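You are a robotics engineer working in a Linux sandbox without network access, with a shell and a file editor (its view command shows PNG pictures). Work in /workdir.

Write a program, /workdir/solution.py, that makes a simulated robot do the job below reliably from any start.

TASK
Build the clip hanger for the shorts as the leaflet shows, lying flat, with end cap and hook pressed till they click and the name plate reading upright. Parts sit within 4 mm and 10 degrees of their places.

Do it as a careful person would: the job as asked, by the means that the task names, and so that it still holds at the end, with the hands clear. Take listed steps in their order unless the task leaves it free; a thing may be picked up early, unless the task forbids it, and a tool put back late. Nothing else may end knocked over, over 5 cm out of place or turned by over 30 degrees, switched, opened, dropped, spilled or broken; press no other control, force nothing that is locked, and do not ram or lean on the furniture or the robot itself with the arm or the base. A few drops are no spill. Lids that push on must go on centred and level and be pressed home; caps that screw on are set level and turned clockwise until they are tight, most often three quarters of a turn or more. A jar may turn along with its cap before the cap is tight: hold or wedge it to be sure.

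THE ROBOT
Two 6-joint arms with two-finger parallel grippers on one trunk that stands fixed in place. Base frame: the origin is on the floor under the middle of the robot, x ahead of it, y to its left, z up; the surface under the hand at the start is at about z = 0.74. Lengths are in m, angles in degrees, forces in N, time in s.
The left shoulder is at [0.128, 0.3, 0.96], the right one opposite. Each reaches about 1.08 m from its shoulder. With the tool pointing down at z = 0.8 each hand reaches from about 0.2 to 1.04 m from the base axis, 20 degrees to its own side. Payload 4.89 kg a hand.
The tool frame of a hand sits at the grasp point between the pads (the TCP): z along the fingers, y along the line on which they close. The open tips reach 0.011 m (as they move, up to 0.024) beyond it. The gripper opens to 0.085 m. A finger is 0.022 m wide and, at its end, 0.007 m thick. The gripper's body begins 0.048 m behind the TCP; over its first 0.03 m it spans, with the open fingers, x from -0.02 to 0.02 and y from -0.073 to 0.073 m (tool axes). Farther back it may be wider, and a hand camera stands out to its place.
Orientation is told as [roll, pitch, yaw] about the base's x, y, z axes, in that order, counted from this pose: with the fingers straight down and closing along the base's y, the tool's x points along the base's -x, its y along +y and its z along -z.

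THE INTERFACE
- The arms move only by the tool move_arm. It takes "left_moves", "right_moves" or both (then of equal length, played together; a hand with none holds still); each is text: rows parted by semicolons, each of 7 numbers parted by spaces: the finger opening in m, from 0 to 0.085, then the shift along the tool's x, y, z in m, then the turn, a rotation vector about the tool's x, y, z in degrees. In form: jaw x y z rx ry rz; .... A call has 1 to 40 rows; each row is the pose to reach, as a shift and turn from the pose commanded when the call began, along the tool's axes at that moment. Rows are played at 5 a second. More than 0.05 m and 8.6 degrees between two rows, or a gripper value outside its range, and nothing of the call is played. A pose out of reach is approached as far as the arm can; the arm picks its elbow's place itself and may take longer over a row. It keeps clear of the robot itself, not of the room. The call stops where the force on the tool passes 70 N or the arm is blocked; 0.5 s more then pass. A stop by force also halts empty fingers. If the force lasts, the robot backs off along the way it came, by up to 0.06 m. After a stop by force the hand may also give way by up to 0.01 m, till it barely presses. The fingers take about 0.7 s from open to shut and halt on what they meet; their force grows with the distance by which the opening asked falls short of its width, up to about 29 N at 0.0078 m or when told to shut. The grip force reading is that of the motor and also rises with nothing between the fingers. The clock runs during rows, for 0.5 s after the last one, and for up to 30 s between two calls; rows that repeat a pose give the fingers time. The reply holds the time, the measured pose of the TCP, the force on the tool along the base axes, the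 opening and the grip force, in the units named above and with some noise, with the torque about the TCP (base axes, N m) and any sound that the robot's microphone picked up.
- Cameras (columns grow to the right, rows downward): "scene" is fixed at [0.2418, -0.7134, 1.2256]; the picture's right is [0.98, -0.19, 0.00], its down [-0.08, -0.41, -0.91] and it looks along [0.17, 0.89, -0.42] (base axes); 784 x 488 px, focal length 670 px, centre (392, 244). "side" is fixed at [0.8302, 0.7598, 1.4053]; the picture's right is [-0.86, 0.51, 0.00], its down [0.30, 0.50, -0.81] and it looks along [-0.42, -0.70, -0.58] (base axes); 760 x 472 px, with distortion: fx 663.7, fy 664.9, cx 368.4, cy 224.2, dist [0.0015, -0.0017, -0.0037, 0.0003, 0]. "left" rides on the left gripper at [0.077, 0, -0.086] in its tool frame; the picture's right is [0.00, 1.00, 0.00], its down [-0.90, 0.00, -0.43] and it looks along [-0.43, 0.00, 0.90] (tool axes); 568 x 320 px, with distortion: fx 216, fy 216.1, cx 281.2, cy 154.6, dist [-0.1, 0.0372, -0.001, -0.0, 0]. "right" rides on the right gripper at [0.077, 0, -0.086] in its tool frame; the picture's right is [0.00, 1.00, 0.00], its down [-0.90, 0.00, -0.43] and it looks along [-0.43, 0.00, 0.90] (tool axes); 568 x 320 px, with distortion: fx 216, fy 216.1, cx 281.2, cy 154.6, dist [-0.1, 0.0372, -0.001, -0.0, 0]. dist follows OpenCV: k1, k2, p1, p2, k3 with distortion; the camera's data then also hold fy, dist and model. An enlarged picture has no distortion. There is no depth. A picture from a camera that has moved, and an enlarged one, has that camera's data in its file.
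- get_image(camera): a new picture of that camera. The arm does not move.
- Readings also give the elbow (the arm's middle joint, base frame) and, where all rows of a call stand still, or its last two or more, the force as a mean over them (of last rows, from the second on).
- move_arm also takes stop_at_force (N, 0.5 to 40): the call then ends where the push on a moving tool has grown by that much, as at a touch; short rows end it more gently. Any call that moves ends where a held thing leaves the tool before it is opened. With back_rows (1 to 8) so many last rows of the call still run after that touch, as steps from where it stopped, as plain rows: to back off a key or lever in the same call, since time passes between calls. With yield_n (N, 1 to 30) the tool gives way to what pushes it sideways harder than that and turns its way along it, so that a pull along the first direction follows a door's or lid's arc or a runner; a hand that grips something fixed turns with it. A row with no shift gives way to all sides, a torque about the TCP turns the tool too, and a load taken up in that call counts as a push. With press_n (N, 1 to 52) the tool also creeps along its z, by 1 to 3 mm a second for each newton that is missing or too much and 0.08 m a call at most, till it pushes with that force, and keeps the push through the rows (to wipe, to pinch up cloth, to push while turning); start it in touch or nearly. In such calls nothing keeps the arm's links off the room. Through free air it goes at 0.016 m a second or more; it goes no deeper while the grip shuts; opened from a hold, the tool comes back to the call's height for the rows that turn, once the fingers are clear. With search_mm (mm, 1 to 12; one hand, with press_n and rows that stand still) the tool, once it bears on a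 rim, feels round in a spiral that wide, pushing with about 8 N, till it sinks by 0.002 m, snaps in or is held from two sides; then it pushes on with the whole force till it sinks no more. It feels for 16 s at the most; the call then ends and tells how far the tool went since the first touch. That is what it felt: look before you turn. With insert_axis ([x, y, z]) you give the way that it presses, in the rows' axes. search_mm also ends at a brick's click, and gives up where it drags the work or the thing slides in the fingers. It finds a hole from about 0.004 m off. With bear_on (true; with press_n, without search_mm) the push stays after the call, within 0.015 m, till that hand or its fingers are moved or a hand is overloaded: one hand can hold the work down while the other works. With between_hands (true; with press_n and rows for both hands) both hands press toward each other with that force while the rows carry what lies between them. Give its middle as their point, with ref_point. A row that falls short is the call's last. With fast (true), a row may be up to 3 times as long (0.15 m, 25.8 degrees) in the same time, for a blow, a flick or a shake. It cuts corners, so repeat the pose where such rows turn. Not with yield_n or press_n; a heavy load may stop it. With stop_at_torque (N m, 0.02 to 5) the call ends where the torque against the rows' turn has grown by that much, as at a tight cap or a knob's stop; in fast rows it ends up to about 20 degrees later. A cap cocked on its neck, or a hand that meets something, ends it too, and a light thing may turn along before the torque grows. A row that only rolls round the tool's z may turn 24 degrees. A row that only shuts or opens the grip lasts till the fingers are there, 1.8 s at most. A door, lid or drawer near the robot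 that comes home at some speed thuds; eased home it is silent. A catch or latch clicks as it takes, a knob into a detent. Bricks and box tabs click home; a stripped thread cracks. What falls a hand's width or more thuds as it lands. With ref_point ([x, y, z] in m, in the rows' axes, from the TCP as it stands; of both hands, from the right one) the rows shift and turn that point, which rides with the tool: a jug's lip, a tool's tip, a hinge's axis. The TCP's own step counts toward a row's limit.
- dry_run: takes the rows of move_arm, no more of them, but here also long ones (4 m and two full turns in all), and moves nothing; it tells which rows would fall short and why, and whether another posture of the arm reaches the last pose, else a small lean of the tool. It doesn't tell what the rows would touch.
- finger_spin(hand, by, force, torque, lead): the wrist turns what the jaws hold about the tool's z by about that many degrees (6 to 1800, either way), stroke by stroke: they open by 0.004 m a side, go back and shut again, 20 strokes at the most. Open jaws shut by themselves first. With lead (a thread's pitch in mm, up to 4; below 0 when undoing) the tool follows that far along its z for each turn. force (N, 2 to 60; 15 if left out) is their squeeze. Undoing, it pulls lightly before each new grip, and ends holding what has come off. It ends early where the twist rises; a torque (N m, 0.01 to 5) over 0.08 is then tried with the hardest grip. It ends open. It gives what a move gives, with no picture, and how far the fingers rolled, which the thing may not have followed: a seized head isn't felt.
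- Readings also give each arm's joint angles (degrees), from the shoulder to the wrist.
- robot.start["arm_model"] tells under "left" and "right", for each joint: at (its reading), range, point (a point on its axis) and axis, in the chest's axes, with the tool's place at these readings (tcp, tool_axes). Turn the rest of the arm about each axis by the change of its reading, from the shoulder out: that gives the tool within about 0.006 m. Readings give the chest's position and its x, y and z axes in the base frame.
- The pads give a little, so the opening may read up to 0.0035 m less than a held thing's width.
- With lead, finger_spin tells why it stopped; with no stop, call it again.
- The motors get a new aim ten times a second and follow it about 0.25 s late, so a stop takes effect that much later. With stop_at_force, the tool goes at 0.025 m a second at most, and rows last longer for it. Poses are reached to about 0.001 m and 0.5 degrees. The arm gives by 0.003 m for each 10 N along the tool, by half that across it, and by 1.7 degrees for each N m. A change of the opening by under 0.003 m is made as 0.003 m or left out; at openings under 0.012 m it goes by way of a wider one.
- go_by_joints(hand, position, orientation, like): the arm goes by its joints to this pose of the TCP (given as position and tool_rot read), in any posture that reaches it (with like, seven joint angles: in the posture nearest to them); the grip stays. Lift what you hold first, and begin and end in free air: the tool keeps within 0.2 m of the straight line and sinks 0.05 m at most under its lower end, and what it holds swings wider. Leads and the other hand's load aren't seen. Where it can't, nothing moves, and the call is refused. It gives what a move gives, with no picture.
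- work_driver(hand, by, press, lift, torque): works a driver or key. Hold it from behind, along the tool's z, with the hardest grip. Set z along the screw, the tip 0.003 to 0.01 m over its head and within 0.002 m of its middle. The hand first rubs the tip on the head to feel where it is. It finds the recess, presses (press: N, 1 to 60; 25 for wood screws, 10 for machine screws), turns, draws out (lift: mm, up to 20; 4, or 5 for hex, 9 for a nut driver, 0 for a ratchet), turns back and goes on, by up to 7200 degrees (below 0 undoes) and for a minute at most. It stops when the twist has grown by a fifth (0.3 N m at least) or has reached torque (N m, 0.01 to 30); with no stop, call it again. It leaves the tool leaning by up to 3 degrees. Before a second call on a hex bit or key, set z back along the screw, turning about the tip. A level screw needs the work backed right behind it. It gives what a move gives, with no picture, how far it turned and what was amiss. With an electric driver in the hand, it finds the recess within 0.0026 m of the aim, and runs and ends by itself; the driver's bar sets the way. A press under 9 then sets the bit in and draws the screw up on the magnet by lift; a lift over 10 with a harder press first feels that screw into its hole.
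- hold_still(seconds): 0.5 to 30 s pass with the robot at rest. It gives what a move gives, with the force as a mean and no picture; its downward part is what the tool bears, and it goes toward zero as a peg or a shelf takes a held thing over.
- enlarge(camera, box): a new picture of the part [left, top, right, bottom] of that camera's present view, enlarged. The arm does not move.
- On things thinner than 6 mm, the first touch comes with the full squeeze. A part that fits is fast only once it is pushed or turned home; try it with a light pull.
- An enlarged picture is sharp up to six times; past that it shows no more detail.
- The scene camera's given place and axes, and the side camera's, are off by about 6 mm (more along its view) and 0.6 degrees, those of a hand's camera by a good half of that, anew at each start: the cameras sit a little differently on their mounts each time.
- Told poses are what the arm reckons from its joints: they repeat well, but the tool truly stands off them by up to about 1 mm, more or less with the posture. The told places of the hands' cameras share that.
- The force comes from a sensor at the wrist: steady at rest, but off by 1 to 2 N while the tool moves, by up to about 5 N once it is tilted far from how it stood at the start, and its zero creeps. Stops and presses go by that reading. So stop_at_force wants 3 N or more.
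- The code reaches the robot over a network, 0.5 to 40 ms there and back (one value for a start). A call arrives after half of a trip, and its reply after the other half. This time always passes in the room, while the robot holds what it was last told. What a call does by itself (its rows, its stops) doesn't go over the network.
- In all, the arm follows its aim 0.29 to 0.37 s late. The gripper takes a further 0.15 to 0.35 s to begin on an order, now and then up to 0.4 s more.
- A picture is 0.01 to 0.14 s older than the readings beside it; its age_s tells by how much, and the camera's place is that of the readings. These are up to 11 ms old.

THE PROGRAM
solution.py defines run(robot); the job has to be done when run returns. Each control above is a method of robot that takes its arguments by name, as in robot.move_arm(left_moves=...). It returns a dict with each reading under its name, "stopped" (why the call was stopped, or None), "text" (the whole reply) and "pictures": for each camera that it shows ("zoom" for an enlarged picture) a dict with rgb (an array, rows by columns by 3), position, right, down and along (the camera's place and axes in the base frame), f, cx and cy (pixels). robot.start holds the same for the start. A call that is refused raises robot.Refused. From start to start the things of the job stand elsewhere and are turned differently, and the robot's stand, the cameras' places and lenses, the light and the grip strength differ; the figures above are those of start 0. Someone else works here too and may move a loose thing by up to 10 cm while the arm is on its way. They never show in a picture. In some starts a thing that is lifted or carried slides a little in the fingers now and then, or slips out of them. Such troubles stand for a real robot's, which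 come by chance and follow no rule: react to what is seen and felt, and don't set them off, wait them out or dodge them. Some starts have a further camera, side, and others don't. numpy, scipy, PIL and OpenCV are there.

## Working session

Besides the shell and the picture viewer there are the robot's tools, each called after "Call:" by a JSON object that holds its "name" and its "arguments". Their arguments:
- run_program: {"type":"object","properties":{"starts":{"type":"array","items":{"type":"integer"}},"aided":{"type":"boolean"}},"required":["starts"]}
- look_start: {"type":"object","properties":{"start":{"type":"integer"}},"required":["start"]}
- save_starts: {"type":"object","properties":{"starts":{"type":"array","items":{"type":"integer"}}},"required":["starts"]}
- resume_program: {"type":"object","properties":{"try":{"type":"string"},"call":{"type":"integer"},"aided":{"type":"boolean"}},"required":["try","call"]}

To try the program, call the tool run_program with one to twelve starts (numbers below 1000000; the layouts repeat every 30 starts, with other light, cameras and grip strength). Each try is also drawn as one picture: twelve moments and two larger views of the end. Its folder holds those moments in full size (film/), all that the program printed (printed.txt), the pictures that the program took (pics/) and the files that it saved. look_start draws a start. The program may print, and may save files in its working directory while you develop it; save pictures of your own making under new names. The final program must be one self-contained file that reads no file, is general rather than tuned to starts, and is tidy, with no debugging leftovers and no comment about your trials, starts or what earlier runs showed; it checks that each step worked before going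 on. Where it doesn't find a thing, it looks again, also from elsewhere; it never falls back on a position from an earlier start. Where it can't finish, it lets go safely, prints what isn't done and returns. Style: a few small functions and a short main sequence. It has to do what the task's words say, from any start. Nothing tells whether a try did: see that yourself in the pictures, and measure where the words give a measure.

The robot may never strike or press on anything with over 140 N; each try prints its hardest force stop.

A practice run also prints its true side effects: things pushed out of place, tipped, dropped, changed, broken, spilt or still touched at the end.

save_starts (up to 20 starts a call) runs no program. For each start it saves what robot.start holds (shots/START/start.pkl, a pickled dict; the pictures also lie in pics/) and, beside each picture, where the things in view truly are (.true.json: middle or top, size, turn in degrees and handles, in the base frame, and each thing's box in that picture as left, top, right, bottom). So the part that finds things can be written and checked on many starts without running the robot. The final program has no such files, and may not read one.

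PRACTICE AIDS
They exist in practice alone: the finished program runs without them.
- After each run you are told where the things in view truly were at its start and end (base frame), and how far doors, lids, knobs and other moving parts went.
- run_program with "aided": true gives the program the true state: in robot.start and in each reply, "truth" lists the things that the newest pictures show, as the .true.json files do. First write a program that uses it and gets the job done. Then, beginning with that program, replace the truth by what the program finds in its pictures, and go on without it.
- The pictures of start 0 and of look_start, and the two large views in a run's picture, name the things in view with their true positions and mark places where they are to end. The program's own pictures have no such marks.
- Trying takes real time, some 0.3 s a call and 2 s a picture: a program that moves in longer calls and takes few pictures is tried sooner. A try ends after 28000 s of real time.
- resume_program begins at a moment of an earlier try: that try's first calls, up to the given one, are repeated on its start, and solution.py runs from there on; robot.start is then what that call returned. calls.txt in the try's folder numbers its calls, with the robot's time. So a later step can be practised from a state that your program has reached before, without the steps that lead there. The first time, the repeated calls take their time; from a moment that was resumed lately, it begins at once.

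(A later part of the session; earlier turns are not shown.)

Call:
{"name": "run_program", "arguments": {"starts": [180,181,182,183,184,185,186,187,188,189,195], "aided": true}}

```text
start 180: the program ran to its end; ended at 879 s after 532 calls; force stops 0; side effects: none; picture: runs/036_start180/film.png
truly, at the start (base frame, m): waistband clip middle [0.373, 0.288, 0.754], turned -163.0 degrees; waistband clip middle [0.226, -0.075, 0.754], turned 176.0 degrees; non-slip sleeve middle [0.317, 0.11, 0.754], turned 178.0 degrees; hanger rod middle [0.262, 0.06, 0.759], turned -180.0 degrees; size cube middle [0.41, -0.16, 0.754], turned -90.0 degrees; name plate middle [0.577, -0.215, 0.752], turned 149.0 degrees; rod end cap middle [0.322, 0.33, 0.753], turned 90.0 degrees; swivel hook middle [0.534, 0.32, 0.756], turned -90.0 degrees; clip hanger leaflet middle [0.771, 0.079, 0.873], turned -87.0 degrees; wooden hanger frame middle [0.44, 0.08, 0.754], turned -90.0 degrees; green project board middle [0.432, 0.08, 0.75], turned -90.0 degrees
truly, at the end (base frame, m): waistband clip middle [0.391, 0.203, 0.754], turned -91.0 degrees; waistband clip middle [0.389, -0.044, 0.754], turned -91.0 degrees; non-slip sleeve middle [0.4, 0.079, 0.756], turned -179.0 degrees; hanger rod middle [0.397, -0.118, 0.752], turned -175.0 degrees; size cube middle [0.473, -0.163, 0.754], turned -180.0 degrees; name plate middle [0.578, -0.216, 0.752], turned 149.0 degrees; rod end cap middle [0.324, 0.329, 0.753], turned 90.0 degrees; swivel hook middle [0.536, 0.319, 0.756], turned -90.0 degrees
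let go in start_rod 0.3
Looking again: the right hand lost its load
Looking again: the right hand lost its load
Looking again: the right hand lost its load
Looking again: the right hand lost its load
Looking again: the right hand lost its load
Looking again: the right hand lost its load
Looking again: the right hand lost its load
Looking again: the right hand lost its load
Looking again: the right hand lost its load
Not fitted: rod, end cap, cube, hook, name plate
real 2212 moves 436 pics 82

start 181: the program ran to its end; ended at 530 s after 285 calls; force stops 0; side effects: none; picture: runs/036_start181/film.png
truly, at the start (base frame, m): waistband clip middle [0.433, 0.311, 0.754], turned -167.0 degrees; waistband clip middle [0.389, -0.377, 0.752], turned -42.0 degrees; non-slip sleeve middle [0.367, 0.01, 0.754], turned 176.0 degrees; hanger rod middle [0.312, -0.039, 0.759], turned -180.0 degrees; size cube middle [0.46, -0.26, 0.754], turned -90.0 degrees; name plate middle [0.539, -0.333, 0.752], turned 133.0 degrees; rod end cap middle [0.372, 0.23, 0.753], turned 90.0 degrees; swivel hook middle [0.584, 0.22, 0.756], turned -90.0 degrees; wooden hanger frame middle [0.49, -0.02, 0.754], turned -90.0 degrees; green project board middle [0.482, -0.02, 0.75], turned -90.0 degrees; clip hanger leaflet middle [0.815, 0.003, 0.873], turned -89.0 degrees
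truly, at the end (base frame, m): waistband clip middle [0.437, 0.101, 0.754], turned -90.0 degrees; waistband clip middle [0.437, -0.144, 0.754], turned -90.0 degrees; non-slip sleeve middle [0.447, -0.022, 0.754], turned -7.0 degrees; hanger rod middle [0.447, -0.024, 0.753], turned -180.0 degrees; size cube middle [0.546, -0.021, 0.754], turned 90.0 degrees; name plate middle [0.509, -0.022, 0.763], turned -90.0 degrees; rod end cap middle [0.447, 0.142, 0.753], turned 180.0 degrees; swivel hook middle [0.579, -0.022, 0.754], turned -90.0 degrees
let go in start_rod 0.8
Looking again: the right hand lost its load
The hanger is built.
real 974 moves 219 pics 56

start 182: the program ran to its end; ended at 668 s after 342 calls; force stops 0; side effects: none; picture: runs/036_start182/film.png
truly, at the start (base frame, m): waistband clip middle [0.305, 0.305, 0.754], turned -8.0 degrees; waistband clip middle [0.659, -0.159, 0.754], turned -40.0 degrees; non-slip sleeve middle [0.367, 0.06, 0.754], turned 176.0 degrees; hanger rod middle [0.312, 0.01, 0.759], turned -180.0 degrees; size cube middle [0.46, -0.21, 0.754], turned -90.0 degrees; name plate middle [0.476, -0.159, 0.752], turned 9.0 degrees; rod end cap middle [0.372, 0.28, 0.753], turned 90.0 degrees; swivel hook middle [0.584, 0.27, 0.756], turned -90.0 degrees; wooden hanger frame middle [0.49, 0.03, 0.754], turned -90.0 degrees; green project board middle [0.482, 0.03, 0.75], turned -90.0 degrees; clip hanger leaflet middle [0.812, 0.032, 0.873], turned -90.0 degrees
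truly, at the end (base frame, m): waistband clip middle [0.438, 0.149, 0.754], turned -90.0 degrees; waistband clip middle [0.438, -0.096, 0.754], turned -90.0 degrees; non-slip sleeve middle [0.448, 0.026, 0.754], turned -8.0 degrees; hanger rod middle [0.449, 0.024, 0.753], turned -180.0 degrees; size cube middle [0.548, 0.028, 0.754], turned 56.0 degrees; name plate middle [0.51, 0.027, 0.763], turned -90.0 degrees; rod end cap middle [0.449, 0.19, 0.753], turned 0.0 degrees; swivel hook middle [0.58, 0.027, 0.754], turned -90.0 degrees
Looking again: the right hand lost its load
offset 15
Looking again: the rod is not home
Looking again: the right hand lost its load
The hanger is built.
real 1168 moves 253 pics 73

start 183: the program ran to its end; ended at 518 s after 278 calls; force stops 0; side effects: none; picture: runs/036_start183/film.png
truly, at the start (base frame, m): waistband clip middle [0.65, 0.167, 0.754], turned -15.0 degrees; waistband clip middle [0.513, -0.199, 0.754], turned -33.0 degrees; non-slip sleeve middle [0.367, 0.06, 0.754], turned -176.0 degrees; hanger rod middle [0.312, 0.01, 0.759], turned -180.0 degrees; size cube middle [0.46, -0.21, 0.754], turned -90.0 degrees; name plate middle [0.507, -0.305, 0.752], turned 16.0 degrees; rod end cap middle [0.372, 0.28, 0.753], turned 90.0 degrees; swivel hook middle [0.584, 0.27, 0.756], turned -90.0 degrees; clip hanger leaflet middle [0.825, 0.029, 0.873], turned -94.0 degrees; wooden hanger frame middle [0.49, 0.03, 0.754], turned -90.0 degrees; green project board middle [0.482, 0.03, 0.75], turned -90.0 degrees
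truly, at the end (base frame, m): waistband clip middle [0.439, 0.15, 0.754], turned -90.0 degrees; waistband clip middle [0.438, -0.094, 0.754], turned -90.0 degrees; non-slip sleeve middle [0.449, 0.028, 0.754], turned -7.0 degrees; hanger rod middle [0.449, 0.025, 0.753], turned -180.0 degrees; size cube middle [0.548, 0.027, 0.754], turned 89.0 degrees; name plate middle [0.511, 0.027, 0.763], turned -90.0 degrees; rod end cap middle [0.45, 0.191, 0.753], turned 0.0 degrees; swivel hook middle [0.581, 0.027, 0.754], turned -90.0 degrees
offset 40
Looking again: the right hand missed its grip
The hanger is built.
real 901 moves 212 pics 56

start 184: the program ran to its end; ended at 690 s after 379 calls; force stops 0; side effects: none; picture: runs/036_start184/film.png
truly, at the start (base frame, m): waistband clip middle [0.643, 0.261, 0.754], turned 151.0 degrees; waistband clip middle [0.733, -0.199, 0.754], turned -50.0 degrees; non-slip sleeve middle [0.467, -0.04, 0.754], turned 171.0 degrees; hanger rod middle [0.412, -0.089, 0.759], turned -180.0 degrees; size cube middle [0.56, -0.31, 0.754], turned -90.0 degrees; name plate middle [0.693, -0.342, 0.752], turned -120.0 degrees; rod end cap middle [0.472, 0.18, 0.753], turned 90.0 degrees; swivel hook middle [0.684, 0.17, 0.756], turned -90.0 degrees; wooden hanger frame middle [0.59, -0.07, 0.754], turned -90.0 degrees; green project board middle [0.582, -0.07, 0.75], turned -90.0 degrees; clip hanger leaflet middle [0.918, -0.065, 0.873], turned -94.0 degrees
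truly, at the end (base frame, m): waistband clip middle [0.537, 0.051, 0.754], turned -90.0 degrees; waistband clip middle [0.538, -0.193, 0.754], turned -90.0 degrees; non-slip sleeve middle [0.548, -0.071, 0.754], turned -7.0 degrees; hanger rod middle [0.548, -0.074, 0.753], turned -180.0 degrees; size cube middle [0.647, -0.071, 0.754], turned 90.0 degrees; name plate middle [0.61, -0.071, 0.763], turned -90.0 degrees; rod end cap middle [0.548, 0.092, 0.753], turned 180.0 degrees; swivel hook middle [0.68, -0.071, 0.754], turned -90.0 degrees
Looking again: the right hand missed its grip
offset -15
Looking again: the part does not go in
The hanger is built.
real 1355 moves 301 pics 66

start 185: the program ran to its end; ended at 529 s after 279 calls; force stops 0; side effects: none; picture: runs/036_start185/film.png
truly, at the start (base frame, m): waistband clip middle [0.599, 0.293, 0.754], turned 57.0 degrees; waistband clip middle [0.524, -0.229, 0.754], turned -53.0 degrees; non-slip sleeve middle [0.317, 0.01, 0.754], turned 172.0 degrees; hanger rod middle [0.262, -0.04, 0.759], turned -180.0 degrees; size cube middle [0.41, -0.26, 0.754], turned -90.0 degrees; name plate middle [0.602, -0.178, 0.752], turned -139.0 degrees; rod end cap middle [0.322, 0.23, 0.753], turned 90.0 degrees; swivel hook middle [0.534, 0.22, 0.756], turned -90.0 degrees; clip hanger leaflet middle [0.766, -0.021, 0.873], turned -91.0 degrees; wooden hanger frame middle [0.44, -0.02, 0.754], turned -90.0 degrees; green project board middle [0.432, -0.02, 0.75], turned -90.0 degrees
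truly, at the end (base frame, m): waistband clip middle [0.388, 0.102, 0.754], turned -90.0 degrees; waistband clip middle [0.387, -0.142, 0.754], turned -90.0 degrees; non-slip sleeve middle [0.398, -0.02, 0.754], turned -6.0 degrees; hanger rod middle [0.398, -0.023, 0.753], turned -180.0 degrees; size cube middle [0.497, -0.02, 0.754], turned 90.0 degrees; name plate middle [0.46, -0.021, 0.763], turned -90.0 degrees; rod end cap middle [0.399, 0.143, 0.753], turned 0.0 degrees; swivel hook middle [0.53, -0.021, 0.754], turned -90.0 degrees
let go in push_rod 0.5
Looking again: the right hand lost its load
The hanger is built.
real 923 moves 212 pics 56

start 186: the program ran to its end; ended at 675 s after 350 calls; force stops 0; side effects: none; picture: runs/036_start186/film.png
truly, at the start (base frame, m): waistband clip middle [0.558, 0.253, 0.754], turned 164.0 degrees; waistband clip middle [0.595, -0.259, 0.754], turned -26.0 degrees; non-slip sleeve middle [0.367, -0.04, 0.754], turned 172.0 degrees; hanger rod middle [0.312, -0.09, 0.759], turned -180.0 degrees; size cube middle [0.46, -0.31, 0.754], turned -90.0 degrees; name plate middle [0.665, -0.249, 0.752], turned 79.0 degrees; rod end cap middle [0.372, 0.18, 0.753], turned 90.0 degrees; swivel hook middle [0.584, 0.17, 0.756], turned -90.0 degrees; clip hanger leaflet middle [0.823, -0.101, 0.873], turned -94.0 degrees; wooden hanger frame middle [0.49, -0.07, 0.754], turned -90.0 degrees; green project board middle [0.482, -0.07, 0.75], turned -90.0 degrees
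truly, at the end (base frame, m): waistband clip middle [0.438, 0.05, 0.754], turned -90.0 degrees; waistband clip middle [0.437, -0.194, 0.754], turned -90.0 degrees; non-slip sleeve middle [0.448, -0.072, 0.754], turned -3.0 degrees; hanger rod middle [0.449, -0.075, 0.753], turned 180.0 degrees; size cube middle [0.547, -0.073, 0.754], turned 90.0 degrees; name plate middle [0.511, -0.073, 0.763], turned -90.0 degrees; rod end cap middle [0.449, 0.091, 0.753], turned 0.0 degrees; swivel hook middle [0.58, -0.073, 0.754], turned -90.0 degrees; blue denim shorts middle [0.517, 0.82, 0.745], its own corners (two of the hem, then the upper outer ends) [[0.755, 1.136, 0.753], [0.754, 0.504, 0.748], [0.276, 0.622, 0.747], [0.276, 1.015, 0.757]], the middle of its top edge [0.275, 0.82, 0.744], 100% lying open
Looking again: the right hand lost its load
let go in start_rod 0.0
Looking again: the right hand lost its load
Looking again: the right hand missed its grip
The hanger is built.
real 1229 moves 263 pics 73

start 187: the program ran to its end; ended at 734 s after 417 calls; force stops 0; side effects: none; picture: runs/036_start187/film.png
truly, at the start (base frame, m): waistband clip middle [0.54, 0.152, 0.754], turned 136.0 degrees; waistband clip middle [0.269, -0.271, 0.754], turned -5.0 degrees; non-slip sleeve middle [0.317, 0.06, 0.754], turned -177.0 degrees; hanger rod middle [0.262, 0.01, 0.759], turned -180.0 degrees; size cube middle [0.41, -0.21, 0.754], turned -90.0 degrees; name plate middle [0.352, -0.168, 0.752], turned 95.0 degrees; rod end cap middle [0.322, 0.28, 0.753], turned 90.0 degrees; swivel hook middle [0.534, 0.27, 0.756], turned -90.0 degrees; clip hanger leaflet middle [0.767, 0.038, 0.873], turned -90.0 degrees; wooden hanger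 frame middle [0.44, 0.03, 0.754], turned -90.0 degrees; green project board middle [0.432, 0.03, 0.75], turned -90.0 degrees
truly, at the end (base frame, m): waistband clip middle [0.391, 0.153, 0.754], turned -90.0 degrees; waistband clip middle [0.39, -0.093, 0.754], turned -90.0 degrees; non-slip sleeve middle [0.401, 0.031, 0.754], turned -119.0 degrees; hanger rod middle [0.402, -0.285, 0.75], turned -175.0 degrees; size cube middle [0.483, -0.209, 0.754], turned 0.0 degrees; name plate middle [0.352, -0.168, 0.752], turned 95.0 degrees; rod end cap middle [0.323, 0.279, 0.753], turned 90.0 degrees; swivel hook middle [0.535, 0.269, 0.756], turned -90.0 degrees
let go in start_rod 0.06
Looking again: the right hand lost its load
Looking again: the right hand missed its grip
Looking again: the right hand missed its grip
Looking again: the right hand missed its grip
Looking again: the right hand missed its grip
Looking again: the right hand missed its grip
Looking again: the right hand missed its grip
Looking again: the right hand missed its grip
Looking again: the right hand missed its grip
Not fitted: rod, end cap, cube, hook, name plate
real 1310 moves 256 pics 84

start 188: the program ran to its end; ended at 538 s after 293 calls; force stops 0; side effects: none; picture: runs/036_start188/film.png
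truly, at the start (base frame, m): waistband clip middle [0.321, 0.245, 0.754], turned 78.0 degrees; waistband clip middle [0.518, -0.263, 0.754], turned 106.0 degrees; non-slip sleeve middle [0.367, 0.06, 0.754], turned -179.0 degrees; hanger rod middle [0.312, 0.01, 0.759], turned -180.0 degrees; size cube middle [0.46, -0.21, 0.754], turned -90.0 degrees; name plate middle [0.643, -0.174, 0.752], turned 15.0 degrees; rod end cap middle [0.372, 0.28, 0.753], turned 90.0 degrees; swivel hook middle [0.584, 0.27, 0.756], turned -90.0 degrees; wooden hanger frame middle [0.49, 0.03, 0.754], turned -90.0 degrees; green project board middle [0.482, 0.03, 0.75], turned -90.0 degrees; clip hanger leaflet middle [0.813, 0.061, 0.873], turned -89.0 degrees
truly, at the end (base frame, m): waistband clip middle [0.438, 0.15, 0.754], turned -90.0 degrees; waistband clip middle [0.438, -0.094, 0.754], turned -90.0 degrees; non-slip sleeve middle [0.448, 0.028, 0.754], turned -8.0 degrees; hanger rod middle [0.449, 0.025, 0.753], turned 180.0 degrees; size cube middle [0.547, 0.028, 0.754], turned 90.0 degrees; name plate middle [0.51, 0.028, 0.763], turned -90.0 degrees; rod end cap middle [0.449, 0.191, 0.753], turned 180.0 degrees; swivel hook middle [0.58, 0.028, 0.754], turned -90.0 degrees
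offset -40
Looking again: the right hand missed its grip
The hanger is built.
real 975 moves 222 pics 60

start 189: the program ran to its end; ended at 751 s after 413 calls; force stops 1, the hardest at 70 N; side effects: none; picture: runs/036_start189/film.png
truly, at the start (base frame, m): waistband clip middle [0.55, 0.283, 0.754], turned -57.0 degrees; waistband clip middle [0.547, -0.007, 0.754], turned -38.0 degrees; non-slip sleeve middle [0.317, 0.01, 0.754], turned 168.0 degrees; hanger rod middle [0.262, -0.04, 0.759], turned -180.0 degrees; size cube middle [0.41, -0.26, 0.754], turned -90.0 degrees; name plate middle [0.344, -0.24, 0.752], turned -121.0 degrees; rod end cap middle [0.322, 0.23, 0.753], turned 90.0 degrees; swivel hook middle [0.534, 0.22, 0.756], turned -90.0 degrees; clip hanger leaflet middle [0.761, -0.087, 0.873], turned -90.0 degrees; wooden hanger frame middle [0.44, -0.02, 0.754], turned -90.0 degrees; green project board middle [0.432, -0.02, 0.75], turned -90.0 degrees
truly, at the end (base frame, m): waistband clip middle [0.388, 0.101, 0.754], turned -90.0 degrees; waistband clip middle [0.388, -0.144, 0.754], turned -90.0 degrees; non-slip sleeve middle [0.398, -0.022, 0.754], turned -5.0 degrees; hanger rod middle [0.399, -0.024, 0.753], turned 0.0 degrees; size cube middle [0.497, -0.022, 0.754], turned -90.0 degrees; name plate middle [0.46, -0.022, 0.763], turned -90.0 degrees; rod end cap middle [0.399, 0.142, 0.753], turned 0.0 degrees; swivel hook middle [0.53, -0.022, 0.754], turned -90.0 degrees
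Looking again: the left clip is not where it was
let go in start_rod 0.55
Looking again: the right hand lost its load
Looking again: the right hand lost its load
Looking again: the right hand lost its load
The hanger is built.
real 1575 moves 327 pics 74

start 195: the program ran to its end; ended at 555 s after 297 calls; force stops 0; side effects: none; picture: runs/036_start195/film.png
truly, at the start (base frame, m): waistband clip middle [0.777, 0.271, 0.754], turned 175.0 degrees; waistband clip middle [0.666, -0.352, 0.754], turned -76.0 degrees; non-slip sleeve middle [0.567, -0.04, 0.754], turned 180.0 degrees; hanger rod middle [0.512, -0.09, 0.759], turned -180.0 degrees; size cube middle [0.66, -0.31, 0.754], turned -90.0 degrees; name plate middle [0.593, -0.352, 0.752], turned 132.0 degrees; rod end cap middle [0.572, 0.18, 0.753], turned 90.0 degrees; swivel hook middle [0.784, 0.17, 0.756], turned -90.0 degrees; wooden hanger frame middle [0.69, -0.07, 0.754], turned -90.0 degrees; green project board middle [0.682, -0.07, 0.75], turned -90.0 degrees; clip hanger leaflet middle [1.022, -0.073, 0.873], turned -90.0 degrees
truly, at the end (base frame, m): waistband clip middle [0.638, 0.051, 0.754], turned -90.0 degrees; waistband clip middle [0.638, -0.194, 0.754], turned -90.0 degrees; non-slip sleeve middle [0.648, -0.072, 0.754], turned -9.0 degrees; hanger rod middle [0.649, -0.075, 0.753], turned -180.0 degrees; size cube middle [0.748, -0.072, 0.754], turned 90.0 degrees; name plate middle [0.71, -0.073, 0.763], turned -90.0 degrees; rod end cap middle [0.649, 0.091, 0.753], turned 180.0 degrees; swivel hook middle [0.78, -0.073, 0.754], turned -90.0 degrees
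Looking again: the left clip is off its place
offset -6
The hanger is built.
real 994 moves 229 pics 57
```

```bash
cd /workdir; awk '/^thread/{c++} c>=1 && c<=3' runs/036_start180/debug.txt | grep -v "survey [a-z]" | cut -c1-230 | head -70
```

```text
thread rod t=197/172
  find frame (right) pic 28 sc 0.96 ag 1.00 [439.7  80.3 753.2   0.   -0.   -0. ] 0.89 | true [440.  80. 754.] yaw -90.0 tilt 90 z [746. 762.] | seat err 
  find sleeve (right) pic 29 sc 0.87 ag 1.00 [399.3  81.  753.2  90.1  -0.    0. ] 0.98 | true [400.  80. 754.] yaw -179.0 tilt 90 z [746. 762.] | seat err [0.7 0.4 0. ]
  find right clip (right) pic 30 sc 0.97 ag 0.81 [389.9 -42.6 753.2   0.2  -0.   -0. ] 0.97 | true [390. -43. 754.] yaw -90.0 tilt 0 z [746. 762.] | seat err [0.1 0.2 0.2]
  find left clip (right) pic 31 sc 0.97 ag 0.72 [389.7 202.8 753.2  -0.4  -0.   -0. ] 0.97 | true [390. 203. 754.] yaw -90.0 tilt 0 z [746. 762.] | seat err [ 0.1 -0.4 -0.4]
  find rod (right) pic 32 sc 0.81 ag 0.92 [262.   60.4 758.2  90.1   0.    0. ] 0.81 [262.   61.9 759.1  90.    0.1  -0. ] 0.86 | true [262.  61. 759.] yaw -180.0 tilt 90 z [752. 766.] | seat err 
      t222 right [262.   13.4 752.7  90.1   0.    0. ] err [-0.06  0.28  0.06 -0.07 -0.    0.1 ] F [-0.2  0.7  0.6] T [-0.11 -0.02  0.02] w 22.4  
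      t224 right [262.   13.4 752.7  90.1   0.    0. ] err [-0.06  0.28  0.06  0.03 -0.    0.1 ] F [-0.7  0.7  1.4] T [-0.21 -0.04  0.  ] w 5.6  
      t232 left [419.6 224.3 775.6   0.   -0.   -0. ] err [ 0.14 -0.03  0.09 -0.03  0.1   0.1 ] F [-0.9  0.3 -0.2] T [-0.05 -0.12 -0.01] w 0.0  
      t234 left [419.6 224.3 764.2   0.   -0.   -0. ] err [ 0.04  0.17 -0.24 -0.03  0.1   0.1 ] F [-0.8 -0.3 -0.1] T [ 0.04 -0.11 -0.01] w 0.0  
      t235 left [419.6 224.3 764.2   0.    0.    0. ] err [ 0.03  0.02 -2.56 -0.02  0.07  0.07] F [-2.5  0.7 12.6] T [0.05 0.11 0.01] w 0.0  
      t238 right [ 399.9 -295.3  747.8   90.     0.    -0. ] err [-0.14 -0.23  0.1  -0.03  0.1   0.  ] F [-0.1  0.5  0. ] T [-0.09  0.02  0.01] w 5.6  
      t242 right [ 399.9 -230.6  748.2   90.     0.    -0. ] err [-0.11  0.28  0.1  -0.02 -0.12  0.  ] F [ 0.   0.1 -1.1] T [-0.1   0.01  0.01] w 5.6  
Looking again: the right hand lost its load
survey  t=254/250
thread rod t=266/261
  find frame (right) pic 38 sc 0.95 ag 1.00 [439.4  80.4 753.2   0.1  -0.    0. ] 0.87 | true [440.  80. 754.] yaw -90.0 tilt 90 z [746. 762.] | seat err 
  shortfall pic 39 259 true 259.84044309935956
      t289 left [419.2 224.4 775.6   0.1  -0.    0. ] err [ 0.28 -0.26 -0.51 -0.09  0.   -0.2 ] F [-0.1 -0.4  0.9] T [ 0.05  0.   -0.01] w 0.0  
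      t291 left [419.2 224.4 764.2   0.1  -0.    0. ] err [-0.06 -0.26  0.66  0.01  0.1  -0.2 ] F [-0.8 -0.5  0.5] T [ 0.06 -0.1  -0.01] w 0.0  
      t293 left [419.2 224.3 764.4   0.1   0.   -0.1] err [ 0.26 -0.33 -2.84  0.01  0.07 -0.04] F [-2.3  0.8 11.2] T [ 0.04  0.14 -0.02] w 0.0  
      t298 right [ 400.1 -345.7  747.7   90.1   -0.    -0. ] err [ 0.16 -0.42  0.06  0.01  0.   -0.1 ] F [-0.3  0.3  0.7] T [-0.04 -0.04  0.01] w 24.0  
      t300 right [ 400.1 -345.7  747.7   90.1   -0.    -0. ] err [ 0.2  -0.32  0.16  0.01 -0.1  -0.1 ] F [-0.2 -0.3  1.2] T [ 0.03 -0.03  0.02] w 12.8  
      t304 right [399.7 -90.7 748.9  90.1  -0.   -0. ] err [-205.     -0.09    0.16    0.01   -0.1    -0.1 ] F [-0.4  0.9  0.6] T [-0.07 -0.04 -0.01] w 12.4  stopped in row 12 (right hand): the force on the tool changed by as mu
      t307 right [399.7 -90.7 748.9  89.7  -0.   -0. ] err [-202.32   -0.98    0.27   -0.04    0.2     0.5 ] F [-1.7  0.   3. ] T [-0.1  -0.11  0.03] w 12.4  stopped in row 4 (right hand): the force on the tool changed by as muc
      t310 right [399.7 -90.7 748.9  90.1  -0.4  -0. ] err [-204.11    0.1     1.61    0.11    0.05   -0.1 ] F [-0.6  0.7  1. ] T [ 0.   -0.06  0.01] w 12.4  stopped in row 2 (right hand): the force on the tool changed by as muc
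   AUDIT t311 right [ 399.9 -297.8  749.3   90.2   -0.3   -0.1] err [ 0.4 -0.7 -0.1  0.1 -0.2  0. ] F [-1.4  3.6  3.6] T [-0.05 -0.06  0.03] {} feel_in/reach | 't: 311.3\nleft_position: [0.4196, 0.2239, 0.7856]\nleft_tool_rot: [-0
   AUDIT t313 right [399.7 -90.7 748.9  90.1   0.3  -0. ] err [-206.5   -0.    -0.8    0.2    0.1    0.1] F [-1.4  2.6  4.1] T [-0.07 -0.03  0.01] {'step': 5, 'stop_at_force': 5} feel_in/feel_in | 't: 313.3\nleft_position: [0.4196
      t313 right [399.7 -90.7 748.9  90.1   0.3  -0. ] err [-206.51   -0.01   -0.8     0.21    0.05    0.1 ] F [-1.4  2.6  4.1] T [-0.07 -0.03  0.01] w 12.4  stopped in row 2 (right hand): the force on the tool changed by as muc
   AUDIT t315 right [ 400.1 -300.1  748.9   90.4   -0.    -0. ] err [-0.1 -0.3  0.2 -0.1 -0.1 -0.1] F [-1.3  4.   6.2] T [-0.01 -0.07  0.04] {} feel_in/reach | 't: 315.4\nleft_position: [0.4196, 0.2239, 0.7856]\nleft_tool_rot: [-0
      t316 right [399.7 -90.7 748.9  90.4  -0.   -0. ] err [-209.44    0.99    0.46   -0.14    0.     -0.1 ] F [-0.9  2.6  3.6] T [-0.08 -0.15 -0.02] w 12.4  stopped in row 2 (right hand): the force on the tool changed by as muc
   AUDIT t317 right [ 400.3 -303.1  749.4   90.3    0.    -0.1] err [ 1.2  0.4 -0.3 -0.  -0.3 -0.1] F [0.  5.1 5.8] T [ 0.03 -0.06 -0.03] {} feel_in/reach | 't: 317.3\nleft_position: [0.4196, 0.2239, 0.7856]\nleft_tool_rot: [-0.2,
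   AUDIT t318 right [ 400.1 -302.7  748.9   89.7   -0.4   -0. ] err [ 0.6  0.3  0.1  0.2 -0.2 -0.2] F [-0.9  2.5  6.9] T [ 0.05 -0.03  0.08] {} feel_in/reach | 't: 318.4\nleft_position: [0.4196, 0.2239, 0.7856]\nleft_tool_rot: [-0
   AUDIT t319 right [399.7 -90.7 748.9  89.7  -0.4  -0. ] err [-210.7   -1.2    1.8    0.1   -0.2   -0.3] F [-0.2  3.6  4.6] T [-0.05 -0.08  0.  ] {'step': 5, 'stop_at_force': 5} feel_in/feel_in | 't: 319.3\nleft_position: [0.4197
      t319 right [399.7 -90.7 748.9  89.7  -0.4  -0. ] err [-210.72   -1.16    1.75    0.06   -0.15   -0.3 ] F [-0.2  3.6  4.6] T [-0.05 -0.08  0.  ] w 12.1  stopped in row 2 (right hand): the force on the tool changed by as muc
   AUDIT t320 right [ 399.9 -304.4  749.4   89.8   -0.5   -0.3] err [ 0.8 -0.3  0.1 -0.  -0.2  0. ] F [0.2 4.9 6.8] T [ 0.11 -0.1   0.03] {} feel_in/reach | 't: 320.4\nleft_position: [0.4197, 0.2239, 0.7856]\nleft_tool_rot: [-0.2,
   AUDIT t321 right [ 400.1 -304.2  748.9   89.7    0.3   -0. ] err [ 0.2 -0.2  0.7  0.1  0.1  0.3] F [-0.6  4.   9.8] T [ 0.1  -0.09  0.02] {} feel_in/reach | 't: 321.4\nleft_position: [0.4197, 0.2239, 0.7856]\nleft_tool_rot: [-0
   AUDIT t322 right [399.7 -90.7 748.9  89.7   0.3  -0. ] err [-212.7   -1.5   -0.4    0.1   -0.1    0.2] F [-0.3  4.1  6.5] T [0.04 0.01 0.01] {'step': 5, 'stop_at_force': 5} feel_in/feel_in | 't: 322.3\nleft_position: [0.4197, 0
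      t322 right [399.7 -90.7 748.9  89.7   0.3  -0. ] err [-212.72   -1.46   -0.43    0.06   -0.15    0.2 ] F [-0.3  4.1  6.5] T [0.04 0.01 0.01] w 12.1  stopped in row 2 (right hand): the force on the tool changed by as muc
   AUDIT t323 right [ 400.2 -306.4  749.8   89.8    0.2    0.2] err [ 2.1  0.2 -0.2 -0.1 -0.2 -0.1] F [0.1 7.6 9.2] T [0.04 0.   0.01] {} feel_in/reach | 't: 323.4\nleft_position: [0.4197, 0.2239, 0.7856]\nleft_tool_rot: [-0.2, 0.
   AUDIT t324 right [ 400.1 -304.3  748.9   90.4   -0.4   -0. ] err [-0.5 -0.1  0.7 -0.3  0.3 -0. ] F [-0.7  6.6 11.8] T [ 0.1   0.02 -0.06] {} feel_in/reach | 't: 324.4\nleft_position: [0.4197, 0.2238, 0.7856]\nleft_tool_rot: [-0
Looking again: the right hand lost its load
      t330 right [ 400.6 -304.   775.2   90.2   -0.3   -0.1] err [-0.25  0.15 -4.43  0.    0.3   0.1 ] F [-0.7  0.7  0.4] T [-0.1  -0.1  -0.01] w 0.0  stopped in row 2 (right hand): the held thing left the tool; the comma
survey  t=330/329
thread rod t=347/342
  find frame (right) pic 44 sc 0.93 ag 1.00 [439.4  80.  753.2  -0.1  -0.   -0. ] 0.94 | true [440.  80. 754.] yaw -90.0 tilt 90 z [746. 762.] | seat err 
  shortfall pic 45 218 true 217.56430167242883
      t368 left [419.7 224.  775.6  -0.1  -0.   -0. ] err [-0.62  0.05  0.09  0.19 -0.1   0.2 ] F [-0.6  0.6 -0.5] T [-0.08 -0.08 -0.01] w 0.0  
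      t369 left [419.7 224.  764.2  -0.1  -0.   -0. ] err [ 0.28 -0.11 -0.14  0.19 -0.1   0.3 ] F [-0.3  0.7  0.7] T [-0.1  -0.03  0.  ] w 0.0  
      t371 left [419.7 224.  764.2  -0.   -0.    0.1] err [-0.05 -0.12 -2.69  0.13  0.03  0.11] F [-2.7  0.6 12.4] T [ 0.06  0.1  -0.01] w 0.0  
      t377 right [ 398.8 -304.9  747.7   89.9    0.    -0. ] err [-0.47 -0.21 -0.24 -0.21 -0.   -0.1 ] F [-0.5  0.3  1. ] T [-0.04 -0.06  0.03] w 24.0  
      t378 right [ 398.8 -304.9  747.7   89.9    0.    -0. ] err [-0.47 -0.01 -0.14 -0.21 -0.   -0.1 ] F [-0.7  0.7  1. ] T [-0.09 -0.1   0.03] w 13.3  
      t381 right [399.2 -90.9 748.9  89.9   0.   -0. ] err [-183.05    0.34    0.26    0.09    0.2    -0.1 ] F [-0.2  1.   0.5] T [-0.09 -0.05 -0.01] w 12.8  stopped in row 9 (right hand): the force on the tool changed by as muc
      t384 right [399.2 -90.9 748.9  89.6   0.   -0. ] err [-181.69   -1.54    0.96    0.14   -0.4     0.2 ] F [-0.8  1.5  2.7] T [ 0.   -0.08  0.02] w 12.4  stopped in row 3 (right hand): the force on the tool changed by as muc
   AUDIT t386 right [ 398.9 -275.8  748.9   89.9   -0.3   -0. ] err [-0.5 -0.4  1.  -0.3  0.2 -0.3] F [-1.4  0.8  6.9] T [ 0.04 -0.05  0.01] {} feel_in/reach | 't: 386.5\nleft_position: [0.4199, 0.2239, 0.7855]\nleft_tool_rot: [-0
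   AUDIT t387 right [399.2 -90.9 748.9  89.9  -0.3  -0. ] err [-184.7    0.3    2.2   -0.2    0.3   -0.3] F [-0.5  2.9  4.9] T [-0.04 -0.05  0.04] {'step': 5, 'stop_at_force': 5} feel_in/feel_in | 't: 387.4\nleft_position: [0.4199
      t387 right [399.2 -90.9 748.9  89.9  -0.3  -0. ] err [-184.66    0.26    2.19   -0.21    0.35   -0.3 ] F [-0.5  2.9  4.9] T [-0.04 -0.05  0.04] w 12.4  stopped in row 2 (right hand): the force on the tool changed by as muc
   AUDIT t388 right [ 398.6 -278.6  750.    89.7    0.    -0.3] err [ 0.7 -0.3 -0.1 -0.  -0.1  0.1] F [-1.5  4.6  6.7] T [ 0.02 -0.03  0.03] {} feel_in/reach | 't: 388.4\nleft_position: [0.4199, 0.2239, 0.7855]\nleft_tool_rot: [-0
   AUDIT t390 right [ 398.9 -278.4  748.9   89.9    0.4   -0. ] err [ 0.3 -0.1  1.   0.2 -0.4  0.2] F [-1.6  3.7  9.9] T [ 0.14 -0.11  0.  ] {} feel_in/reach | 't: 389.5\nleft_position: [0.4199, 0.2239, 0.7855]\nleft_tool_rot: [-0
   AUDIT t390 right [399.2 -90.9 748.9  89.9   0.4  -0. ] err [-186.7   -0.4   -0.1    0.2   -0.1    0.1] F [-0.4  4.   7.5] T [ 0.06 -0.14  0.03] {'step': 5, 'stop_at_force': 5} feel_in/feel_in | 't: 390.4\nleft_position: [0.4199
      t390 right [399.2 -90.9 748.9  89.9   0.4  -0. ] err [-186.65   -0.38   -0.08    0.19   -0.15    0.1 ] F [-0.4  4.   7.5] T [ 0.06 -0.14  0.03] w 12.4  stopped in row 2 (right hand): the force on the tool changed by as muc
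   AUDIT t391 right [ 399.3 -280.6  750.    90.1    0.2    0.1] err [ 1.4 -0.1 -0.1  0.  -0.2 -0. ] F [0.  6.7 9.5] T [ 0.09 -0.07 -0.04] {} feel_in/reach | 't: 391.4\nleft_position: [0.4199, 0.2238, 0.7855]\nleft_tool_rot: [-0.2,
   AUDIT t392 right [ 398.9 -280.2  748.9   90.3    0.    -0. ] err [ 0.5 -0.6  1.  -0.2 -0.   0.1] F [-1.   6.1 12.6] T [ 0.08 -0.09 -0.01] {} feel_in/reach | 't: 392.5\nleft_position: [0.4199, 0.2238, 0.7855]\nleft_tool_rot: [-0
      t394 right [399.2 -90.9 748.9  90.3   0.   -0. ] err [-188.95    1.17    1.16   -0.16    0.2     0.1 ] F [-0.8  1.8  1.9] T [-0.1  -0.09  0.02] w 12.1  stopped in row 2 (right hand): the force on the tool changed by as muc
      t396 right [399.2 -90.9 748.9  89.6  -0.3  -0. ] err [-190.94   -1.54    2.43   -0.06   -0.15   -0.1 ] F [-0.1  2.7  3.8] T [-0.01 -0.06  0.04] w 12.1  stopped in row 2 (right hand): the force on the tool changed by as muc
   AUDIT t397 right [ 399.2 -284.9  750.2   89.5   -0.5   -0.1] err [ 0.1 -0.2  0.2  0.1 -0.1  0. ] F [-0.3  4.4  6. ] T [ 0.06 -0.07  0.06] {} feel_in/reach | 't: 397.4\nleft_position: [0.42, 0.2238, 0.7855]\nleft_tool_rot: [-0.2
   AUDIT t398 right [ 398.9 -284.8  748.9   89.6    0.4   -0. ] err [-0.2 -0.7  1.6  0.  -0.4 -0.1] F [-1.5  3.1  9.5] T [ 0.08 -0.09  0.  ] {} feel_in/reach | 't: 398.5\nleft_position: [0.42, 0.2238, 0.7855]\nleft_tool_rot: [-0.2
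Looking again: the right hand lost its load
      t404 right [ 400.1 -283.7  775.2   89.6   -0.2   -0.2] err [-1.14  0.6  -7.43  0.    0.5   0.2 ] F [-0.3  0.2  0.5] T [-0.04 -0.04  0.02] w 0.0  stopped in row 2 (right hand): the held thing left the tool; the comma
survey  t=404/403
```

```bash
cd /workdir; awk '/^thread/{c++} c>=1 && c<=3' runs/036_start187/debug.txt | grep -v "survey [a-z]" | cut -c1-230 | head -40
```

```text
thread rod t=229/204
  find frame (right) pic 30 sc 0.96 ag 1.00 [439.6  30.4 754.7   0.1  -0.    0. ] 0.90 | true [440.  30. 754.] yaw -90.0 tilt 90 z [746. 762.] | seat err 
  find sleeve (right) pic 31 sc 0.87 ag 1.00 [400.1  31.6 754.7  90.3   0.   -0. ] 0.99 | true [400.  31. 754.] yaw 180.0 tilt 90 z [746. 762.] | seat err [ 1.2 -0.4  0.2]
  find right clip (right) pic 32 sc 0.97 ag 0.83 [389.8 -92.4 754.7   0.2  -0.   -0. ] 0.97 | true [390. -93. 754.] yaw -90.0 tilt 0 z [746. 762.] | seat err [0.1 0.3 0.2]
  find left clip (right) pic 33 sc 0.96 ag 0.76 [390.7 153.3 754.7   0.1  -0.   -0. ] 0.97 | true [391. 153. 754.] yaw -90.0 tilt 0 z [746. 762.] | seat err [ 1.2 -0.   0.1]
  find rod (right) pic 34 sc 0.95 ag 0.76 [262.2  11.  759.7  90.1   0.   -0. ] 0.86 [262.1  10.7 758.9  90.1   0.1   0. ] 0.89 | true [262.  11. 759.] yaw -180.0 tilt 90 z [752. 766.] | seat err 
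      t253 right [262.2 -36.  754.2  90.1   0.   -0. ] err [-0.37  0.06  0.16  0.04 -0.1  -0.1 ] F [-0.2 -0.6  0.3] T [ 0.07 -0.06  0.  ] w 21.5  
      t255 right [262.2 -36.  754.2  90.1   0.   -0. ] err [-0.37 -0.04  0.06  0.04 -0.1  -0.1 ] F [-0.1 -0.8  0.4] T [ 0.15 -0.06  0.01] w 5.5  
      t264 left [419.5 174.3 776.4   0.1  -0.    0. ] err [-0.23  0.51 -0.62  0.05  0.1   0.1 ] F [-0.6  0.4 -0.1] T [-0.06 -0.09  0.  ] w 0.0  
      t266 left [419.5 174.3 765.7   0.1  -0.    0. ] err [-0.14  0.31 -0.34  0.05  0.1   0.1 ] F [-0.5  0.9  0. ] T [-0.12 -0.07  0.  ] w 0.0  
      t267 left [419.5 174.4 765.6   0.1   0.    0. ] err [ 0.05  0.21 -3.54  0.03 -0.03  0.07] F [-3.3  2.1 11.9] T [-0.08 -0.03  0.01] w 0.0  
      t271 right [ 400.  -345.6  749.3   90.1   -0.    -0. ] err [-0.9   0.25  0.2   0.05 -0.1  -0.1 ] F [ 0.2 -0.4 -0.4] T [0.03 0.02 0.  ] w 5.5  
      t272 right [ 399.9 -330.9  749.4   90.1   -0.    -0. ] err [-0.48  0.2   0.26  0.03 -0.07  0.03] F [-0.4 -0.5 -1. ] T [ 0.04 -0.08 -0.02] w 5.5  
Looking again: the right hand lost its load
survey  t=285/281
thread rod t=298/293
  find frame (right) pic 40 sc 0.95 ag 1.00 [440.1  30.8 754.7   0.1  -0.    0. ] 0.96 | true [440.  30. 754.] yaw -90.0 tilt 90 z [746. 762.] | seat err 
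  shortfall pic 41 310 true 312.22077588786294
      t319 left [419.8 174.8 776.4   0.1  -0.    0. ] err [-0.48 -0.89  0.68  0.11 -0.1  -0.1 ] F [-1.   0.9 -0.1] T [-0.12 -0.16  0.01] w 0.0  
      t321 left [419.8 174.8 765.7   0.1  -0.    0. ] err [ 0.23  0.3   0.56  0.11 -0.1  -0.1 ] F [-0.4  0.1 -0.4] T [-0.01 -0.08  0.  ] w 0.0  
      t323 left [419.9 174.8 765.9   0.1  -0.   -0. ] err [ 0.06  0.02 -3.91  0.07 -0.07 -0.07] F [-0.8  0.7 11.5] T [-0.05  0.    0.02] w 0.0  
      t328 right [ 400.8 -446.3  749.2   90.1   -0.    -0. ] err [ 0.19 -0.11 -0.04  0.01  0.2  -0.1 ] F [-0.3 -0.3  0.6] T [ 0.04 -0.05  0.  ] w 24.1  
   AUDIT t330 right [ 400.8 -446.3  749.2   90.1   -0.    -0. ] err [ 0.1 -0.9  4.1  0.  -0.3 -0.1] F [ 0.  -0.1 12.5] T [ 0.18  0.   -0.05] {'jaw': 0, 'rest': 3} push_rod/grasp | 't: 329.8\nleft_position: [0.4199, 0.1749, 0.786]\
      t330 right [ 400.8 -446.3  749.2   90.1   -0.    -0. ] err [ 0.1  -0.91  4.06  0.01 -0.3  -0.1 ] F [ 0.  -0.1 12.5] T [ 0.18  0.   -0.05] w 0.0  
Looking again: the right hand missed its grip
survey  t=342/337
thread rod t=355/350
  find frame (right) pic 46 sc 0.94 ag 1.00 [439.9  30.6 754.7   0.1  -0.    0. ] 0.90 | true [440.  30. 754.] yaw -90.0 tilt 90 z [746. 762.] | seat err 
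  shortfall pic 47 309 true 312.02078006581877
      t378 left [419.7 174.5 776.4   0.1  -0.    0. ] err [ 0.06 -0.09  0.38 -0.18  0.2  -0.1 ] F [-0.5  0.6 -0.1] T [-0.08 -0.07  0.  ] w 0.0  
      t379 left [419.7 174.5 765.7   0.1  -0.    0. ] err [ 0.26  0.01  0.06 -0.18  0.2  -0.1 ] F [-0.5  0.8  0.1] T [-0.1  -0.07  0.  ] w 0.0  
      t381 left [419.7 174.6 765.8   0.    0.1  -0. ] err [-0.13 -0.09 -3.96  0.17 -0.06 -0.07] F [-2.8  2.  11.5] T [-0.07  0.01  0.06] w 0.0  
      t386 right [ 400.5 -445.5  749.2   90.1   -0.    -0. ] err [ 0.18 -0.05 -0.34  0.02  0.   -0.2 ] F [-0.1 -0.2  0.3] T [ 0.04 -0.02  0.01] w 23.5  
   AUDIT t388 right [ 400.5 -445.5  749.2   90.1   -0.    -0. ] err [-0.1 -1.5  4.   0.  -0.3  0. ] F [-0.3  0.2 11.8] T [ 0.22 -0.05 -0.02] {'jaw': 0, 'rest': 3} push_rod/grasp | 't: 387.9\nleft_position: [0.4197, 0.1745, 0.7858]
      t388 right [ 400.5 -445.5  749.2   90.1   -0.    -0. ] err [-0.1  -1.46  3.96  0.02 -0.3   0.  ] F [-0.3  0.2 11.8] T [ 0.22 -0.05 -0.02] w 0.0  
Looking again: the right hand missed its grip
survey  t=399/395
```

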